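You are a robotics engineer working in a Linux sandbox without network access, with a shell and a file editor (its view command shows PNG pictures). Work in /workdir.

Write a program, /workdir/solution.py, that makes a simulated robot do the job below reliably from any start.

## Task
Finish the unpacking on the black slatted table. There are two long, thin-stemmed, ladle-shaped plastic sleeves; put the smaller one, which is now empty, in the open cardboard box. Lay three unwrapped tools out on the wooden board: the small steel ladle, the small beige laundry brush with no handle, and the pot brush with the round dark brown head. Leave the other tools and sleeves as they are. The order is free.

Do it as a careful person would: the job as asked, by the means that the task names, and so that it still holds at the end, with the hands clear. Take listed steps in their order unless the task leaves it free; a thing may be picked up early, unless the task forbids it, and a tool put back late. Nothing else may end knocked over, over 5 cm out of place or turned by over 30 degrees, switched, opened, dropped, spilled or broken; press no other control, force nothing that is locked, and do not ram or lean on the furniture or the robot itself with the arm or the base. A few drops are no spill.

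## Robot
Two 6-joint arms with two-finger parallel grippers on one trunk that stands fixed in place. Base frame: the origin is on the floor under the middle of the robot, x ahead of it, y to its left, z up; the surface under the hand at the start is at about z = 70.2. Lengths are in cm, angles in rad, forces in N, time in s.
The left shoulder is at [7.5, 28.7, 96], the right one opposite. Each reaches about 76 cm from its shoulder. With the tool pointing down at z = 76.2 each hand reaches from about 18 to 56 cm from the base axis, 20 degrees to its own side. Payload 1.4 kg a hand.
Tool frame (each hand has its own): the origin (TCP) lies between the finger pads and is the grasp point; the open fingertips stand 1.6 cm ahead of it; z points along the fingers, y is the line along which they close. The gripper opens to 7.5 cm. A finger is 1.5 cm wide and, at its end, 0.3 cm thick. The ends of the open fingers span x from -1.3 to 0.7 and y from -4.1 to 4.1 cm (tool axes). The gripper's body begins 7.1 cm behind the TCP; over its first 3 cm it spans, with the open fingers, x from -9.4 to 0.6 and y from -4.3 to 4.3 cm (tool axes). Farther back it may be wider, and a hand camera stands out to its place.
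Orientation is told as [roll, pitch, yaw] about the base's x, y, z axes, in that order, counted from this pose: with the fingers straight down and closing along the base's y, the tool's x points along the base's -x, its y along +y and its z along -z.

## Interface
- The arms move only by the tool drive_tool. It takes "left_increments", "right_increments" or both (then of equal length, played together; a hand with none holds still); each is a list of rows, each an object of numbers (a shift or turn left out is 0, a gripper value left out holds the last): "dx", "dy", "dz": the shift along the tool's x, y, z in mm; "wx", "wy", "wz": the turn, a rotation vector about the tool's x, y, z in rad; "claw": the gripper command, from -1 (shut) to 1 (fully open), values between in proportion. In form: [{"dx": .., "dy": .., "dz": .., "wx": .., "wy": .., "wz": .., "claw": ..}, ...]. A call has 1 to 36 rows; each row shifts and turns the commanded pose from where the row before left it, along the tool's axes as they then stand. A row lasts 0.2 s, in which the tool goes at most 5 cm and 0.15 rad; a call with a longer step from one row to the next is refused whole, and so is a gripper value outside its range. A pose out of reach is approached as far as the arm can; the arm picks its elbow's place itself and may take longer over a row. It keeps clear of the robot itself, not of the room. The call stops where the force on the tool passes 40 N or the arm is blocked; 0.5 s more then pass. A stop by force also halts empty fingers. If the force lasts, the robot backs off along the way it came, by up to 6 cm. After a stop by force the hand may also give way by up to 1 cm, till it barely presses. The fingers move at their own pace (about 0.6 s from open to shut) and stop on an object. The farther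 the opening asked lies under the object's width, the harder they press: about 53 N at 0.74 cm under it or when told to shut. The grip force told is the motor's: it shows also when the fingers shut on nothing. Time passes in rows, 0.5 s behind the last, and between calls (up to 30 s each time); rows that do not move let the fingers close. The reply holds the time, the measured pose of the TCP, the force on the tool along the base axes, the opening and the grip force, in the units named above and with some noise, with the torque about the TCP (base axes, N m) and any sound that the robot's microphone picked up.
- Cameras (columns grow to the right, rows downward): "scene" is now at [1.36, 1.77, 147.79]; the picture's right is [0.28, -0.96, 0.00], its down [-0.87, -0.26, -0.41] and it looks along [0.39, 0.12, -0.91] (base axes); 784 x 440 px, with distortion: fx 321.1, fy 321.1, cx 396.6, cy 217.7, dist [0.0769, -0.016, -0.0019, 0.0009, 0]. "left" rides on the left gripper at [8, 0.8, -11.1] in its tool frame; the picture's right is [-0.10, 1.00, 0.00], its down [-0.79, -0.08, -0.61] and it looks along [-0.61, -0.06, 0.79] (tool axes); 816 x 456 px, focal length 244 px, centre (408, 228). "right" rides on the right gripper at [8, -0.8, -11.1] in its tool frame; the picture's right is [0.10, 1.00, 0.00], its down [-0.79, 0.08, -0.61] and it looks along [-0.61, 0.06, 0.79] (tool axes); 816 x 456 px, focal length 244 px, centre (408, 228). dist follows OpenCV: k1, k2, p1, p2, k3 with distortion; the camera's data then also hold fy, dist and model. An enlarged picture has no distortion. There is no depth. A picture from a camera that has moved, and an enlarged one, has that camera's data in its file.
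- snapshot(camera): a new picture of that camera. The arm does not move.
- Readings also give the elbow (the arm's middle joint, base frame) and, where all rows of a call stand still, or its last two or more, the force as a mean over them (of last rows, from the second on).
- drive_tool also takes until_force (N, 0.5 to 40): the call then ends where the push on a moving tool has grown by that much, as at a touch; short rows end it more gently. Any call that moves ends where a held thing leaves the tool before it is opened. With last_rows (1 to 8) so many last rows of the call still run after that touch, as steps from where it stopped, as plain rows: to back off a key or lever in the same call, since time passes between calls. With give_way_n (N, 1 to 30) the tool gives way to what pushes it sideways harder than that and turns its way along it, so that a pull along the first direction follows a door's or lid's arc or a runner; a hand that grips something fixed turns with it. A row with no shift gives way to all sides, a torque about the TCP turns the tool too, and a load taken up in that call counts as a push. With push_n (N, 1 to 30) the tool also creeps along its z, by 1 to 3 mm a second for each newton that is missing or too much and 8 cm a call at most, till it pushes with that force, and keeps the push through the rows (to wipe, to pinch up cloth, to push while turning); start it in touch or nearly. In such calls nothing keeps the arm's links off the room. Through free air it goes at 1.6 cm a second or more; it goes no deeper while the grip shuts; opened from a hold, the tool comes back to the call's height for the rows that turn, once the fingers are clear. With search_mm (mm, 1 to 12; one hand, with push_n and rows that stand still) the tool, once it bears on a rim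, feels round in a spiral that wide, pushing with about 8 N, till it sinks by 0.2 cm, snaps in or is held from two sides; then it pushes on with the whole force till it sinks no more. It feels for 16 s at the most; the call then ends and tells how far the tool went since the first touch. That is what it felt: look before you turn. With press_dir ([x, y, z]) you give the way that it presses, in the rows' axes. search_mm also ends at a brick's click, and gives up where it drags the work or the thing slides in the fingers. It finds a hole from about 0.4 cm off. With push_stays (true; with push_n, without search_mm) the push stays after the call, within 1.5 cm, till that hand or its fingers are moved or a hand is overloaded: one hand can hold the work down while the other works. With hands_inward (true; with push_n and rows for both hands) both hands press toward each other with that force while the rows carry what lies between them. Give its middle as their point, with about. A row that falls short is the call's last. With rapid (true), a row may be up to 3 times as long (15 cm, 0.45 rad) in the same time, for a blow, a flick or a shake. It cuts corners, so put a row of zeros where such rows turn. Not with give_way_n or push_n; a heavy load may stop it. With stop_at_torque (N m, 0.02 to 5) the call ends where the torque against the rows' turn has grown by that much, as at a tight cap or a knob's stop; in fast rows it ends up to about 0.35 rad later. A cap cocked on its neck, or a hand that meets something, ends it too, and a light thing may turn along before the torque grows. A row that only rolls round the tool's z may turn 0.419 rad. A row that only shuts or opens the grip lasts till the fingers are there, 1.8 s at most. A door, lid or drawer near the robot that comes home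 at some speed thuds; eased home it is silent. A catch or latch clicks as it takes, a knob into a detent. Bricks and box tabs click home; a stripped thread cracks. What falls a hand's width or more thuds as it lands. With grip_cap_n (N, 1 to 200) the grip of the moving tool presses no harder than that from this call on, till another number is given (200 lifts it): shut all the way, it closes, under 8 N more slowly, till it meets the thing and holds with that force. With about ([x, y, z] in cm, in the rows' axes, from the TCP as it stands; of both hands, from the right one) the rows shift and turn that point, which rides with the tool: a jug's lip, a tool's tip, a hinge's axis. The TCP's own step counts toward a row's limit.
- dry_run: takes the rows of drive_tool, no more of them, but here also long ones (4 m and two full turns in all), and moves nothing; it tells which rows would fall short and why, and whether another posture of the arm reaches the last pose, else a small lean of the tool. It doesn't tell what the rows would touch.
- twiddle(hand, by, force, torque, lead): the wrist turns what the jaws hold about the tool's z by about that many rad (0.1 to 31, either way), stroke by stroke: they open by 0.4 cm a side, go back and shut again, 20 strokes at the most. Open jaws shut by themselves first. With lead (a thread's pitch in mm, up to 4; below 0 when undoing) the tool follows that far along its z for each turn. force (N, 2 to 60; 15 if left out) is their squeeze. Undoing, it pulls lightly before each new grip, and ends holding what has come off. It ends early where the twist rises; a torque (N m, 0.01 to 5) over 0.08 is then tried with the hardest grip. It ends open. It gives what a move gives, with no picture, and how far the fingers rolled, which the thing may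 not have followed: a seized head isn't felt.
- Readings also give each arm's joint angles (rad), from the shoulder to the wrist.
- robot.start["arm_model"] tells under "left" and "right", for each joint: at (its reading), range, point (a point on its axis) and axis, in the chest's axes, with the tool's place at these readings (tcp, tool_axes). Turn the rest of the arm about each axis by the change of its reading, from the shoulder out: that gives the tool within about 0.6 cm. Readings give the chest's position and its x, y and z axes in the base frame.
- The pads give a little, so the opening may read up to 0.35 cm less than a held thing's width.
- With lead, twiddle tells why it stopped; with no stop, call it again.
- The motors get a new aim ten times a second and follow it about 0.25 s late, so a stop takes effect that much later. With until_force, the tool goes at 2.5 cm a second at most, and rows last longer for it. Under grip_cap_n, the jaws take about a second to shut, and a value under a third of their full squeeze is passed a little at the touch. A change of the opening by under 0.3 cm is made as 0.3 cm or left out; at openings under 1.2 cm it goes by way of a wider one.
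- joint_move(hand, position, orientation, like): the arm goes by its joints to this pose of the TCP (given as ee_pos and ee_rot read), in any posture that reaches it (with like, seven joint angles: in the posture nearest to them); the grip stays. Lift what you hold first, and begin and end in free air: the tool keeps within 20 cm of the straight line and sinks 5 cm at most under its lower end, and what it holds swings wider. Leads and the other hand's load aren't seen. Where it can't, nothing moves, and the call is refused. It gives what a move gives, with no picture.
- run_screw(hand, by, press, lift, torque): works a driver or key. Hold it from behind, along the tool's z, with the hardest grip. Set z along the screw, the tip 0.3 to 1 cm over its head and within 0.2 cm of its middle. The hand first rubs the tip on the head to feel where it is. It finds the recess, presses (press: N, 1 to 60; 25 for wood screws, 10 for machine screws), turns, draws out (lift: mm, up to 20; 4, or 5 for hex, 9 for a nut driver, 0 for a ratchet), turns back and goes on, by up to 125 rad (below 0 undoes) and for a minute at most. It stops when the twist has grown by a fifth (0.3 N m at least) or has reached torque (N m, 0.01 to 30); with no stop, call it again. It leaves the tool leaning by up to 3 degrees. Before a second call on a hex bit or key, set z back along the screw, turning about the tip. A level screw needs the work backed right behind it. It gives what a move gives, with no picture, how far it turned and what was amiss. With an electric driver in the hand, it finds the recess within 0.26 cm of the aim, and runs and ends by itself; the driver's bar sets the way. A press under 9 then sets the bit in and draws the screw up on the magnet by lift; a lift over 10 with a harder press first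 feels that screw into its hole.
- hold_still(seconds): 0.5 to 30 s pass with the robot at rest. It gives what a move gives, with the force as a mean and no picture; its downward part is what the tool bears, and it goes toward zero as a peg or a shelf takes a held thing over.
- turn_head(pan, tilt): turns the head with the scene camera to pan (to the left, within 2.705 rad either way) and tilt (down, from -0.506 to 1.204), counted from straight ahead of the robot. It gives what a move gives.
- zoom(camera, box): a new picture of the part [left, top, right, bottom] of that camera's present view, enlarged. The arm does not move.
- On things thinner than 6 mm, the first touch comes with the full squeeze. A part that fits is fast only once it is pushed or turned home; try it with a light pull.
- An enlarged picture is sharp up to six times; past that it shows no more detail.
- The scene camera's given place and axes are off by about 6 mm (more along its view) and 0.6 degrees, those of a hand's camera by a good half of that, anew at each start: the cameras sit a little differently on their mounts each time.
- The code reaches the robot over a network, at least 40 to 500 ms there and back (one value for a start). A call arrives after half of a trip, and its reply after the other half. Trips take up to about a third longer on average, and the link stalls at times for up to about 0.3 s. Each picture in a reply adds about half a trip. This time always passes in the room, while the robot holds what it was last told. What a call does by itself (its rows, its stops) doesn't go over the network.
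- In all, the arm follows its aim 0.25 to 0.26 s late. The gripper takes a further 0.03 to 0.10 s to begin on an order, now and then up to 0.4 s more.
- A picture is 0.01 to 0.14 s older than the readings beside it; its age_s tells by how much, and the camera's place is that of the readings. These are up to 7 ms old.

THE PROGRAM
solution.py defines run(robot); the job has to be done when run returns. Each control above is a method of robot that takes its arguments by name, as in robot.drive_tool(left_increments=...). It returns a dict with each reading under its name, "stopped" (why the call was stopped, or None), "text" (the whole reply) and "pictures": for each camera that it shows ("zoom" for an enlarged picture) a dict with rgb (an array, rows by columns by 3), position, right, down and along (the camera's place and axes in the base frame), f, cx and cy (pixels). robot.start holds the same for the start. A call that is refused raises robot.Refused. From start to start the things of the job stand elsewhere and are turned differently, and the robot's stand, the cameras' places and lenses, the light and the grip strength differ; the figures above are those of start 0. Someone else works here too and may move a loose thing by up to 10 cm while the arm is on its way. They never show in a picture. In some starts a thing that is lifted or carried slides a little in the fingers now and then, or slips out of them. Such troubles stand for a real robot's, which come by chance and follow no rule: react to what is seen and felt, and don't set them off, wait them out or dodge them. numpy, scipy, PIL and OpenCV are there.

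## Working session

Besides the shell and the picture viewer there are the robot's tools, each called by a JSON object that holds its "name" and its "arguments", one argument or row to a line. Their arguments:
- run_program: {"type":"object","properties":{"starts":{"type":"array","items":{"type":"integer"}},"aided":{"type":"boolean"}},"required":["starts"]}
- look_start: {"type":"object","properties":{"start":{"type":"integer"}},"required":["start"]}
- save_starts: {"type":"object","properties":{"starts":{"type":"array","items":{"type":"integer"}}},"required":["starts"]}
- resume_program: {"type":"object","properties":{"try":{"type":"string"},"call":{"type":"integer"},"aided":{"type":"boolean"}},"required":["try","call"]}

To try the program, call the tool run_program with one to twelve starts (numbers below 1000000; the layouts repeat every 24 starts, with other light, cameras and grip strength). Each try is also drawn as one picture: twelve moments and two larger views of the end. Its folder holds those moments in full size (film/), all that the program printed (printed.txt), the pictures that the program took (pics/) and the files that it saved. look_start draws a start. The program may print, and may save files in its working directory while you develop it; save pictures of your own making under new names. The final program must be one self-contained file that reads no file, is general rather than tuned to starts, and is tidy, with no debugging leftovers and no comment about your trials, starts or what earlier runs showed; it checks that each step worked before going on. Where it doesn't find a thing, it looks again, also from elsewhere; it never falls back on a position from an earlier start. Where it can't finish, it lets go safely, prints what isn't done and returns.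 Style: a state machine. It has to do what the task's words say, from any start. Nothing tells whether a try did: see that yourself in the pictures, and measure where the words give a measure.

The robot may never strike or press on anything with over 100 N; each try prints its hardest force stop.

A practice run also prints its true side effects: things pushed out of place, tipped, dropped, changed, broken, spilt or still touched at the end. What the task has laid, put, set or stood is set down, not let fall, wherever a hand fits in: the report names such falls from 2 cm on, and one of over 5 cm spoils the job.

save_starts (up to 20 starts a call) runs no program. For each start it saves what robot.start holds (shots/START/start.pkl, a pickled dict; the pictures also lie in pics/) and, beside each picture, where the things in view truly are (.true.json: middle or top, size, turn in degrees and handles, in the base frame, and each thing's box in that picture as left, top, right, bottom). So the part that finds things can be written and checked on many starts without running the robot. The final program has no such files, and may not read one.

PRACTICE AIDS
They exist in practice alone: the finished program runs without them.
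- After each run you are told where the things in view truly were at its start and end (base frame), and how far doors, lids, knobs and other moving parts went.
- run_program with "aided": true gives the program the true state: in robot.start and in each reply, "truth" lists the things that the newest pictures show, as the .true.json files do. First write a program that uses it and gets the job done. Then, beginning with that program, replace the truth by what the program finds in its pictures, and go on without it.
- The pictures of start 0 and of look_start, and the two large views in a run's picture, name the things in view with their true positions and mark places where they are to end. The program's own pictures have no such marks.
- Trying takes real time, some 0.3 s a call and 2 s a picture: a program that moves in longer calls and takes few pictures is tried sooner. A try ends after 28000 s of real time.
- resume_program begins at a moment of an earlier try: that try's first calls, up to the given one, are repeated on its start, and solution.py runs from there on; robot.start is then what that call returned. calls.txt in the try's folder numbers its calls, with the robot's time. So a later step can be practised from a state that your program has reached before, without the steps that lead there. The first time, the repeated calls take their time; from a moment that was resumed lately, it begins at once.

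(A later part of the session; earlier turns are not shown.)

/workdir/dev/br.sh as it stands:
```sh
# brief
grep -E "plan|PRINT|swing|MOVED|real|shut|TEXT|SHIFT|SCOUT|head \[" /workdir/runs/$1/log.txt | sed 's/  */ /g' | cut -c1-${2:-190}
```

{"name": "run_program", "arguments": {
  "starts": [39,42,43,44,45,46,47,48,50,51,52,53],
  "aided": true
}}

```text
start 39: the program ran to its end; ended at 445 s after 209 calls; force stops 0; side effects: none; picture: runs/048_start39/film.png
truly, at the start (base frame, cm): sauce ladle sleeve middle [54.9, -8.5, 70.9]; dispatch carton middle [29.7, 11.8, 76.7], turned -90.0 degrees; sauce ladle middle [23.5, -14.1, 70.6], turned -26.0 degrees; wooden board middle [35.0, -33.0, 71.3], turned 0.0 degrees; laundry brush middle [64.0, -34.0, 71.4], turned 79.0 degrees; coir pot brush middle [72.7, 22.1, 74.6], turned 16.0 degrees; paper cup middle [50.5, -45.0, 75.8], turned -90.0 degrees
truly, at the end (base frame, cm): sauce ladle sleeve middle [30.8, 11.5, 71.8]; dispatch carton middle [29.7, 11.8, 76.7], turned -90.0 degrees; sauce ladle middle [36.3, -28.3, 73.0], turned -5.0 degrees; wooden board middle [35.0, -33.0, 71.3], turned 0.0 degrees; laundry brush middle [28.6, -33.9, 73.6], turned -154.0 degrees; coir pot brush middle [38.9, -37.5, 74.0], turned 15.0 degrees; paper cup middle [50.5, -45.0, 75.8], turned -90.0 degrees
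Done: the sleeve is in the box, the tools on the board.

start 42: the program ran to its end; ended at 447 s after 208 calls; force stops 0; side effects: none; picture: runs/048_start42/film.png
truly, at the start (base frame, cm): sauce ladle sleeve middle [59.9, -3.5, 70.9]; dispatch carton middle [31.9, 15.1, 76.7], turned -82.0 degrees; sauce ladle middle [46.6, -13.8, 70.8], turned -172.0 degrees; wooden board middle [40.0, -28.0, 71.3], turned 0.0 degrees; laundry brush middle [64.2, -22.3, 71.4], turned -95.0 degrees; coir pot brush middle [77.7, 27.1, 74.6], turned 16.0 degrees; paper cup middle [55.5, -40.0, 75.8], turned -90.0 degrees
truly, at the end (base frame, cm): sauce ladle sleeve middle [33.1, 15.7, 71.7]; dispatch carton middle [31.9, 15.1, 76.7], turned -82.0 degrees; sauce ladle middle [39.7, -22.4, 73.0], turned -173.0 degrees; wooden board middle [40.0, -28.0, 71.3], turned 0.0 degrees; laundry brush middle [37.8, -27.7, 73.6], turned 156.0 degrees; coir pot brush middle [43.8, -32.4, 74.0], turned 16.0 degrees
Done: the sleeve is in the box, the tools on the board.

start 43: the program ran to its end; ended at 390 s after 175 calls; force stops 0; side effects: none; picture: runs/048_start43/film.png
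truly, at the start (base frame, cm): sauce ladle sleeve middle [54.9, -8.5, 70.9]; dispatch carton middle [32.7, 16.6, 76.7], turned 84.0 degrees; sauce ladle middle [23.8, -13.6, 70.6], turned 12.0 degrees; wooden board middle [35.0, -33.0, 71.3], turned 0.0 degrees; laundry brush middle [55.0, -30.1, 71.4], turned -123.0 degrees; coir pot brush middle [72.7, 22.1, 74.6], turned 16.0 degrees; paper cup middle [50.5, -45.0, 75.8], turned -90.0 degrees
truly, at the end (base frame, cm): sauce ladle sleeve middle [33.7, 18.1, 71.8]; dispatch carton middle [32.7, 16.6, 76.7], turned 84.0 degrees; sauce ladle middle [36.1, -28.5, 73.0], turned -7.0 degrees; wooden board middle [35.0, -33.0, 71.3], turned 0.0 degrees; laundry brush middle [28.7, -34.1, 73.6], turned 165.0 degrees; coir pot brush middle [39.5, -35.3, 74.0], turned -30.0 degrees; paper cup middle [50.5, -45.0, 75.8], turned -90.0 degrees
Done: the sleeve is in the box, the tools on the board.

start 44: the program ran to its end; ended at 519 s after 248 calls; force stops 0; side effects: none; picture: runs/048_start44/film.png
truly, at the start (base frame, cm): sauce ladle sleeve middle [59.9, -3.5, 70.9]; dispatch carton middle [36.5, 15.9, 76.7], turned 165.0 degrees; sauce ladle middle [29.3, -7.7, 70.6], turned -8.0 degrees; wooden board middle [40.0, -28.0, 71.3], turned 0.0 degrees; laundry brush middle [66.8, -22.6, 71.4], turned -41.0 degrees; coir pot brush middle [77.7, 27.1, 74.6], turned 16.0 degrees
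truly, at the end (base frame, cm): sauce ladle sleeve middle [38.9, 15.0, 71.7]; dispatch carton middle [36.6, 16.2, 76.7], turned 165.0 degrees; sauce ladle middle [40.6, -23.2, 73.0], turned -6.0 degrees; wooden board middle [40.0, -28.0, 71.3], turned 0.0 degrees; laundry brush middle [33.3, -28.6, 73.6], turned 30.0 degrees; coir pot brush middle [76.9, 26.9, 74.8], turned 14.0 degrees
Interrupted in set_down: the pot brush does not come down to its place
Interrupted in set_down: the pot brush does not come down to its place
Interrupted in set_down: the pot brush does not come down to its place
Interrupted in set_down: the pot brush does not come down to its place
Interrupted in set_down: the pot brush does not come down to its place
Interrupted in set_down: the pot brush does not come down to its place
Interrupted in set_down: the pot brush does not come down to its place
Interrupted in set_down: the pot brush does not come down to its place
Interrupted in set_down: the pot brush does not come down to its place
Interrupted in set_down: the pot brush does not come down to its place
Not done: pot brush.

start 45: the program ran to its end; ended at 402 s after 202 calls; force stops 0; side effects: none; picture: runs/048_start45/film.png
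truly, at the start (base frame, cm): sauce ladle sleeve middle [54.9, -8.5, 70.9]; dispatch carton middle [35.3, 15.5, 76.7], turned 168.0 degrees; sauce ladle middle [23.8, -15.8, 70.6], turned -20.0 degrees; wooden board middle [35.0, -33.0, 71.3], turned 0.0 degrees; laundry brush middle [64.6, -30.3, 71.4], turned -68.0 degrees; coir pot brush middle [72.7, 22.1, 74.6], turned 16.0 degrees; paper cup middle [50.5, -45.0, 75.8], turned -90.0 degrees
truly, at the end (base frame, cm): sauce ladle sleeve middle [37.8, 16.3, 71.7]; dispatch carton middle [34.2, 15.7, 76.7], turned 169.0 degrees; sauce ladle middle [35.5, -27.9, 73.0], turned -6.0 degrees; wooden board middle [35.0, -33.0, 71.3], turned 0.0 degrees; laundry brush middle [28.1, -33.1, 73.6], turned 164.0 degrees; coir pot brush middle [35.5, -37.3, 74.0], turned 14.0 degrees; paper cup middle [50.5, -45.0, 75.8], turned -90.0 degrees
Done: the sleeve is in the box, the tools on the board.

start 46: the program ran to its end; ended at 394 s after 215 calls; force stops 0; side effects: none; picture: runs/048_start46/film.png
truly, at the start (base frame, cm): sauce ladle sleeve middle [59.9, -3.5, 70.9]; dispatch carton middle [34.1, 16.1, 76.7], turned 92.0 degrees; sauce ladle middle [34.0, -12.3, 70.8], turned -21.0 degrees; wooden board middle [40.0, -28.0, 71.3], turned 0.0 degrees; laundry brush middle [68.5, -31.9, 71.4], turned -178.0 degrees; coir pot brush middle [77.7, 27.1, 74.6], turned 16.0 degrees; paper cup middle [55.5, -40.0, 75.8], turned -90.0 degrees
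truly, at the end (base frame, cm): sauce ladle sleeve middle [33.7, 18.1, 71.7]; dispatch carton middle [34.1, 16.1, 76.7], turned 92.0 degrees; sauce ladle middle [41.4, -23.7, 73.0], turned -6.0 degrees; wooden board middle [40.0, -28.0, 71.3], turned 0.0 degrees; laundry brush middle [33.7, -28.4, 73.6], turned -151.0 degrees; coir pot brush middle [40.6, -32.9, 74.0], turned 15.0 degrees
Interrupted in align: the hand does not see the laundry brush
Done: the sleeve is in the box, the tools on the board.

start 47: the program ran to its end; ended at 329 s after 167 calls; force stops 0; side effects: none; picture: runs/048_start47/film.png
truly, at the start (base frame, cm): sauce ladle sleeve middle [54.9, 1.5, 70.9]; dispatch carton middle [35.3, 19.8, 76.7], turned 3.0 degrees; sauce ladle middle [28.5, -7.7, 70.8], turned -179.0 degrees; wooden board middle [35.0, -23.0, 71.3], turned 0.0 degrees; laundry brush middle [69.4, -15.3, 71.4], turned 109.0 degrees; coir pot brush middle [72.7, 32.1, 74.6], turned 16.0 degrees; paper cup middle [50.5, -35.0, 75.8], turned -90.0 degrees
truly, at the end (base frame, cm): sauce ladle sleeve middle [35.6, 20.4, 71.9]; dispatch carton middle [34.6, 19.6, 76.7], turned 4.0 degrees; sauce ladle middle [33.9, -28.0, 73.0], turned 174.0 degrees; wooden board middle [35.0, -23.0, 71.3], turned 0.0 degrees; laundry brush middle [33.9, -23.9, 73.6], turned 172.0 degrees; coir pot brush middle [38.0, -19.9, 74.0], turned -16.0 degrees
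Done: the sleeve is in the box, the tools on the board.

start 48: the program ran to its end; ended at 590 s after 316 calls; force stops 0; side effects: none; picture: runs/048_start48/film.png
truly, at the start (base frame, cm): sauce ladle sleeve middle [59.9, -3.5, 70.9]; dispatch carton middle [34.7, 16.8, 76.7], turned -90.0 degrees; sauce ladle middle [28.4, -12.7, 70.6], turned -1.0 degrees; wooden board middle [40.0, -28.0, 71.3], turned 0.0 degrees; laundry brush middle [61.0, -27.5, 71.4], turned -155.0 degrees; coir pot brush middle [77.7, 27.1, 74.6], turned 16.0 degrees; paper cup middle [55.5, -40.0, 75.8], turned -90.0 degrees
truly, at the end (base frame, cm): sauce ladle sleeve middle [35.7, 16.8, 71.8]; dispatch carton middle [34.7, 16.8, 76.7], turned -90.0 degrees; sauce ladle middle [41.0, -22.9, 73.0], turned -5.0 degrees; wooden board middle [40.0, -28.0, 71.3], turned 0.0 degrees; laundry brush middle [33.6, -28.5, 73.6], turned 158.0 degrees; coir pot brush middle [42.4, -31.9, 74.0], turned 14.0 degrees
Interrupted in align: the hand does not see the pot brush
Interrupted in grasp: the fingers closed to 0.0 cm on the pot brush
Interrupted in grasp: the fingers closed to 0.0 cm on the pot brush
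Interrupted in grasp: the fingers closed to 0.0 cm on the pot brush
Interrupted in grasp: the fingers closed to 0.0 cm on the pot brush
Interrupted in grasp: the fingers closed to 0.0 cm on the pot brush
Done: the sleeve is in the box, the tools on the board.

start 50: the program ran to its end; ended at 420 s after 228 calls; force stops 0; side effects: none; picture: runs/048_start50/film.png
truly, at the start (base frame, cm): sauce ladle sleeve middle [54.9, -3.5, 70.9]; dispatch carton middle [29.7, 16.8, 76.7], turned -90.0 degrees; sauce ladle middle [29.5, -14.2, 70.8], turned 180.0 degrees; wooden board middle [35.0, -28.0, 71.3], turned 0.0 degrees; laundry brush middle [57.7, -28.2, 71.4], turned -120.0 degrees; coir pot brush middle [72.7, 27.1, 74.6], turned 16.0 degrees; paper cup middle [50.5, -40.0, 75.8], turned -90.0 degrees
truly, at the end (base frame, cm): sauce ladle sleeve middle [29.6, 18.3, 71.7]; dispatch carton middle [29.7, 16.8, 76.7], turned -90.0 degrees; sauce ladle middle [33.3, -22.3, 73.0], turned -173.0 degrees; wooden board middle [35.0, -28.0, 71.3], turned 0.0 degrees; laundry brush middle [32.3, -28.0, 73.6], turned 155.0 degrees; coir pot brush middle [38.8, -32.1, 74.0], turned 14.0 degrees
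Done: the sleeve is in the box, the tools on the board.

start 51: the program ran to its end; ended at 366 s after 177 calls; force stops 0; side effects: none; picture: runs/048_start51/film.png
truly, at the start (base frame, cm): sauce ladle sleeve middle [54.9, -8.5, 70.9]; dispatch carton middle [31.6, 15.2, 76.7], turned -78.0 degrees; sauce ladle middle [23.5, -15.7, 70.6], turned -8.0 degrees; wooden board middle [35.0, -33.0, 71.3], turned 0.0 degrees; laundry brush middle [66.5, -25.4, 71.4], turned -26.0 degrees; coir pot brush middle [72.7, 22.1, 74.6], turned 16.0 degrees; paper cup middle [50.5, -45.0, 75.8], turned -90.0 degrees
truly, at the end (base frame, cm): sauce ladle sleeve middle [31.9, 16.7, 71.7]; dispatch carton middle [31.6, 15.2, 76.7], turned -78.0 degrees; sauce ladle middle [35.5, -28.0, 73.0], turned -7.0 degrees; wooden board middle [35.0, -33.0, 71.3], turned 0.0 degrees; laundry brush middle [27.9, -33.1, 73.6], turned -73.0 degrees; coir pot brush middle [36.7, -37.8, 74.0], turned 16.0 degrees; paper cup middle [50.5, -45.0, 75.8], turned -90.0 degrees
Done: the sleeve is in the box, the tools on the board.

start 52: the program ran to its end; ended at 360 s after 182 calls; force stops 0; side effects: none; picture: runs/048_start52/film.png
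truly, at the start (base frame, cm): sauce ladle sleeve middle [59.9, -3.5, 70.9]; dispatch carton middle [37.3, 12.5, 76.7], turned -178.0 degrees; sauce ladle middle [29.0, -10.5, 70.6], turned -16.0 degrees; wooden board middle [40.0, -28.0, 71.3], turned 0.0 degrees; laundry brush middle [66.4, -22.5, 71.4], turned -175.0 degrees; coir pot brush middle [77.7, 27.1, 74.6], turned 16.0 degrees
truly, at the end (base frame, cm): sauce ladle sleeve middle [38.9, 15.1, 71.8]; dispatch carton middle [37.7, 14.1, 76.7], turned -172.0 degrees; sauce ladle middle [41.7, -22.5, 73.0], turned -7.0 degrees; wooden board middle [40.0, -28.0, 71.3], turned 0.0 degrees; laundry brush middle [33.4, -27.7, 73.6], turned 161.0 degrees; coir pot brush middle [41.4, -31.8, 74.0], turned 13.0 degrees
Done: the sleeve is in the box, the tools on the board.

start 53: the program ran to its end; ended at 413 s after 205 calls; force stops 0; side effects: none; picture: runs/048_start53/film.png
truly, at the start (base frame, cm): sauce ladle sleeve middle [59.9, -3.5, 70.9]; dispatch carton middle [38.2, 21.4, 76.7], turned 79.0 degrees; sauce ladle middle [33.1, -9.5, 70.8], turned 19.0 degrees; wooden board middle [40.0, -28.0, 71.3], turned 0.0 degrees; laundry brush middle [67.9, -30.1, 71.4], turned -179.0 degrees; paper cup middle [55.5, -40.0, 75.8], turned -90.0 degrees
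truly, at the end (base frame, cm): sauce ladle sleeve middle [39.4, 22.7, 71.9]; dispatch carton middle [38.2, 21.4, 76.7], turned 79.0 degrees; sauce ladle middle [40.4, -23.2, 73.0], turned -7.0 degrees; wooden board middle [40.0, -28.0, 71.3], turned 0.0 degrees; laundry brush middle [33.5, -31.6, 73.6], turned 139.0 degrees; coir pot brush middle [41.3, -29.6, 74.0], turned -28.0 degrees
Interrupted in carry: stopped in row 8 (right hand): the held thing left the tool; the commanded pose is now the measured one
Done: the sleeve is in the box, the tools on the board.
```

```bash
cd /workdir/dev; ls; sh br.sh 048_start44 200 | head -90
```

```text
bak41_m1.py
bak41_m2.py
bak41_m3.py
bak41_m4.py
bak41_m5.py
base.py
br.sh
drags.py
e1.py
e2.py
e3.py
e4.py
e5.py
e6.py
e7.py
e8.py
ed.py
ends.py
exp1.py
exp2.py
exp3.py
exp4.py
exp5.py
fitb.py
fv.py
kin.py
lg.sh
m.py
m1.py
m2.py
m3.py
m4.py
m5.py
mk.sh
o1.txt
o2.txt
pa.py
pb.py
pc.py
probe_head.py
sh.py
t1.py
t10.py
t11.py
t12.py
t13.py
t14.py
t15.py
t2.py
t3.py
t4.py
t5.py
t6.py
t7.py
t8.py
t9.py
tail.py
tp.py
tpall.sh
tq.py
tv.py
util.py
vision.py
 16 36.6 head [-0.1 0.0 -0.0] [0.09 -0.08 -0.11] left[0.12 -0.02 -0.37][-1.1 -1.8 -4.1]-0.11 right[-0.13 -0.08 0.15][0.1 -0.9 -3.4]0.23 boarderr [0.5 -0.3 -0.1] boxerr [0.8 -0.4 0.1]
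 21 36.6 plan laundry brush right merit 0.41 place 0.0 head 191 lean 46 -> [33.7 -28.2 -151.8 72.4] cpu 0.4
 37 90.2 shut 6.27
 51 116.0 plan ladle right merit 0.99 place 2.2 head 0 lean 10 -> [41.0 -23.2 -6.7 72.4] cpu 0.4
 66 141.4 shut 1.68
 80 164.1 plan sleeve right merit 0.47 place -0.8 head 0 lean 35 -> [40.1 14.9 -0.6 70.8] cpu 0.2
 94 190.2 shut pinch 0.2 2.8
106 215.9 SHIFT dispatch carton [0.1 0.3 0.0] [39.59, 14.71, 73.13] [17.31, 58.94, 100.99]
114 227.5 plan pot brush left merit 0.73 place -4.8 head 0 lean 54 -> [40.0 -11.0 0.0 70.2] cpu 3.9
129 256.8 SHIFT red-handled pot brush [-0.2 0.4 0.0] [17.3, -58.97, 100.77] [72.3, 25.46, 72.84]
130 258.6 SHIFT red-handled pot brush [-0.3 0.8 0.0] [17.3, -58.96, 100.77] [72.21, 25.58, 73.0]
130 258.6 shut 1.82
131 266.5 SHIFT red-handled pot brush [-10.7 -14.9 22.4] [17.29, -58.96, 100.76] [62.13, 10.92, 96.75]
132 274.3 SHIFT red-handled pot brush [-28.5 -21.7 -6.2] [17.29, -58.94, 100.76] [33.93, -10.76, 91.36]
133 275.5 SHIFT red-handled pot brush [0.0 0.0 -2.5] [17.29, -58.94, 100.76] [33.94, -10.76, 88.78]
134 275.5 swing#47 [0.0 -4.8] true tilt 12
135 280.8 SHIFT red-handled pot brush [1.4 -0.6 -12.3] [17.29, -58.94, 100.76] [34.5, -11.55, 75.32]
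136 282.0 SHIFT red-handled pot brush [-0.1 0.2 -1.0] [17.29, -58.94, 100.76] [34.42, -11.32, 74.12]
137 283.3 SHIFT red-handled pot brush [0.3 -0.2 -0.4] [17.29, -58.94, 100.76] [34.63, -11.5, 73.5]
141 287.2 SHIFT red-handled pot brush [-0.2 0.1 0.2] [17.28, -58.93, 100.76] [34.55, -11.49, 73.86]
141 287.2 PRINT Interrupted in set_down: the pot brush does not come down to its place
143 289.9 SHIFT red-handled pot brush [-0.3 0.5 0.2] [17.28, -58.93, 100.76] [34.32, -11.09, 74.13]
143 289.9 plan pot brush left merit 1.63 place -4.8 head 0 lean 54 -> [40.0 -11.0 0.0 70.2] cpu 3.8
144 297.0 SHIFT red-handled pot brush [-0.5 0.3 13.5] [17.28, -58.93, 100.77] [34.05, -10.59, 88.39]
145 297.0 swing#48 [0.0 -4.8] true tilt 6
146 302.3 SHIFT red-handled pot brush [0.5 -0.7 -12.8] [17.28, -58.92, 100.77] [34.23, -11.4, 75.09]
147 303.4 SHIFT red-handled pot brush [0.1 0.3 -1.1] [17.28, -58.92, 100.77] [34.26, -11.08, 73.61]
148 304.8 SHIFT red-handled pot brush [0.6 -0.4 0.0] [17.28, -58.92, 100.77] [34.8, -11.53, 73.46]
152 309.1 SHIFT red-handled pot brush [-0.3 0.1 0.2] [17.28, -58.92, 100.77] [34.62, -11.4, 73.72]
152 309.1 PRINT Interrupted in set_down: the pot brush does not come down to its place
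154 312.1 SHIFT red-handled pot brush [-0.3 0.4 0.2] [17.28, -58.92, 100.77] [34.4, -11.08, 74.02]
154 312.1 plan pot brush left merit 1.63 place -4.8 head 0 lean 54 -> [40.0 -11.0 0.0 70.2] cpu 4.0
155 319.2 SHIFT red-handled pot brush [-0.6 0.1 14.0] [17.28, -58.92, 100.77] [33.95, -10.73, 88.28]
156 319.2 swing#49 [0.0 -4.8] true tilt 7
157 324.6 SHIFT red-handled pot brush [0.7 -0.3 -13.2] [17.28, -58.92, 100.78] [34.39, -11.23, 75.06]
158 325.8 SHIFT red-handled pot brush [-0.2 0.3 -1.1] [17.28, -58.92, 100.78] [34.29, -10.94, 73.55]
159 327.1 SHIFT red-handled pot brush [0.6 -0.7 -0.1] [17.28, -58.92, 100.78] [34.84, -11.62, 73.35]
163 331.4 PRINT Interrupted in set_down: the pot brush does not come down to its place
165 334.3 SHIFT red-handled pot brush [-0.4 0.4 0.2] [17.28, -58.92, 100.78] [34.56, -11.32, 73.94]
165 334.3 plan pot brush left merit 1.63 place -4.8 head 0 lean 54 -> [40.0 -11.0 0.0 70.2] cpu 3.9
166 341.4 SHIFT red-handled pot brush [-0.6 0.6 14.2] [17.28, -58.92, 100.79] [34.03, -10.53, 88.22]
167 341.4 swing#50 [0.0 -4.8] true tilt 7
168 346.6 SHIFT red-handled pot brush [0.4 -0.6 -13.0] [17.28, -58.92, 100.79] [34.1, -11.35, 75.04]
169 347.7 SHIFT red-handled pot brush [-0.1 0.2 -1.5] [17.28, -58.92, 100.79] [34.2, -11.09, 73.5]
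170 349.1 SHIFT red-handled pot brush [0.6 -0.5 -0.1] [17.28, -58.92, 100.79] [34.7, -11.53, 73.27]
174 353.4 PRINT Interrupted in set_down: the pot brush does not come down to its place
176 356.3 SHIFT red-handled pot brush [-0.5 0.6 0.2] [17.28, -58.92, 100.79] [34.46, -11.21, 73.9]
176 356.3 plan pot brush left merit 1.63 place -4.8 head 0 lean 54 -> [40.0 -11.0 0.0 70.2] cpu 3.8
177 363.4 SHIFT red-handled pot brush [-0.5 0.3 14.6] [17.28, -58.92, 100.8] [34.02, -10.6, 88.51]
178 363.4 swing#51 [0.0 -4.8] true tilt 8
179 368.7 SHIFT red-handled pot brush [0.3 -0.4 -13.5] [17.28, -58.92, 100.8] [34.1, -11.19, 74.8]
180 369.6 SHIFT red-handled pot brush [0.0 0.2 -1.4] [17.28, -58.92, 100.8] [34.22, -10.97, 73.41]
181 371.0 SHIFT red-handled pot brush [0.7 -0.6 -0.1] [17.27, -58.92, 100.8] [34.82, -11.61, 73.22]
185 375.3 PRINT Interrupted in set_down: the pot brush does not come down to its place
187 378.1 SHIFT red-handled pot brush [-0.4 0.5 0.2] [17.28, -58.92, 100.8] [34.48, -11.14, 73.86]
187 378.1 plan pot brush left merit 1.63 place -4.8 head 0 lean 54 -> [40.0 -11.0 0.0 70.2] cpu 3.7
188 385.1 SHIFT red-handled pot brush [-0.8 0.2 14.5] [17.28, -58.91, 100.81] [33.85, -10.66, 88.36]
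189 385.1 swing#52 [0.0 -4.8] true tilt 8
190 390.4 SHIFT red-handled pot brush [0.5 -0.4 -13.3] [17.28, -58.92, 100.81] [34.16, -11.24, 74.83]
191 391.4 SHIFT red-handled pot brush [-0.2 0.6 -1.6] [17.28, -58.91, 100.81] [34.07, -10.68, 73.31]
192 392.8 SHIFT red-handled pot brush [1.1 -1.2 0.0] [17.28, -58.91, 100.81] [35.05, -11.85, 73.17]
196 397.5 SHIFT red-handled pot brush [0.0 0.0 0.3] [17.28, -58.92, 100.81] [34.72, -11.84, 73.47]
196 397.5 PRINT Interrupted in set_down: the pot brush does not come down to its place
198 400.2 SHIFT red-handled pot brush [-0.5 0.5 0.1] [17.28, -58.91, 100.82] [34.46, -11.3, 73.83]
198 400.2 plan pot brush left merit 1.63 place -4.8 head 0 lean 54 -> [40.0 -11.0 0.0 70.2] cpu 3.7
199 407.4 SHIFT red-handled pot brush [-0.6 0.5 14.5] [17.28, -58.92, 100.82] [33.94, -10.59, 88.31]
200 407.4 swing#53 [0.0 -4.8] true tilt 8
201 412.7 SHIFT red-handled pot brush [0.6 -0.4 -13.1] [17.28, -58.92, 100.82] [34.18, -11.27, 74.97]
202 413.9 SHIFT red-handled pot brush [-0.2 0.5 -1.8] [17.28, -58.91, 100.82] [34.13, -10.75, 73.27]
203 415.0 SHIFT red-handled pot brush [0.9 -1.0 0.0] [17.28, -58.92, 100.82] [34.95, -11.75, 73.17]
207 419.3 PRINT Interrupted in set_down: the pot brush does not come down to its place
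209 422.2 SHIFT red-handled pot brush [-0.6 0.7 0.3] [17.28, -58.91, 100.82] [34.49, -11.11, 73.87]
209 422.2 plan pot brush left merit 1.63 place -4.8 head 0 lean 54 -> [40.0 -11.0 0.0 70.2] cpu 3.6
210 429.3 SHIFT red-handled pot brush [-0.5 0.2 14.4] [17.28, -58.91, 100.83] [34.01, -10.63, 88.37]
211 429.3 swing#54 [0.0 -4.8] true tilt 9
212 434.6 SHIFT red-handled pot brush [0.4 -0.3 -13.3] [17.28, -58.92, 100.83] [34.1, -11.26, 74.79]
213 435.6 SHIFT red-handled pot brush [-0.2 0.5 -1.6] [17.29, -58.91, 100.83] [34.11, -10.63, 73.26]
214 437.0 SHIFT red-handled pot brush [0.9 -1.1 0.0] [17.28, -58.91, 100.83] [34.9, -11.82, 73.15]
218 441.6 PRINT Interrupted in set_down: the pot brush does not come down to its place
220 444.5 SHIFT red-handled pot brush [-0.5 0.7 0.2] [17.28, -58.92, 100.83] [34.29, -11.16, 73.78]
220 444.5 plan pot brush left merit 1.63 place -4.8 head 0 lean 54 -> [40.0 -11.0 0.0 70.2] cpu 3.7
221 451.4 SHIFT red-handled pot brush [-0.5 0.3 14.6] [17.27, -58.91, 100.83] [33.9, -10.56, 88.34]
222 451.4 swing#55 [0.0 -4.8] true tilt 9
223 456.8 SHIFT red-handled pot brush [0.4 -0.5 -13.3] [17.27, -58.91, 100.83] [34.17, -11.27, 74.89]
224 457.9 SHIFT red-handled pot brush [-0.1 0.5 -1.5] [17.27, -58.92, 100.83] [34.11, -10.76, 73.44]
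225 459.3 SHIFT red-handled pot brush [0.8 -1.0 -0.2] [17.27, -58.92, 100.83] [34.76, -11.76, 73.08]
229 463.6 PRINT Interrupted in set_down: the pot brush does not come down to its place
231 466.6 SHIFT red-handled pot brush [-0.4 0.5 0.2] [17.28, -58.92, 100.83] [34.43, -11.15, 73.73]
231 466.6 plan pot brush left merit 1.63 place -4.8 head 0 lean 54 -> [40.0 -11.0 0.0 70.2] cpu 3.8
232 473.7 SHIFT red-handled pot brush [-0.6 0.3 14.7] [17.27, -58.92, 100.83] [33.87, -10.56, 88.42]
```

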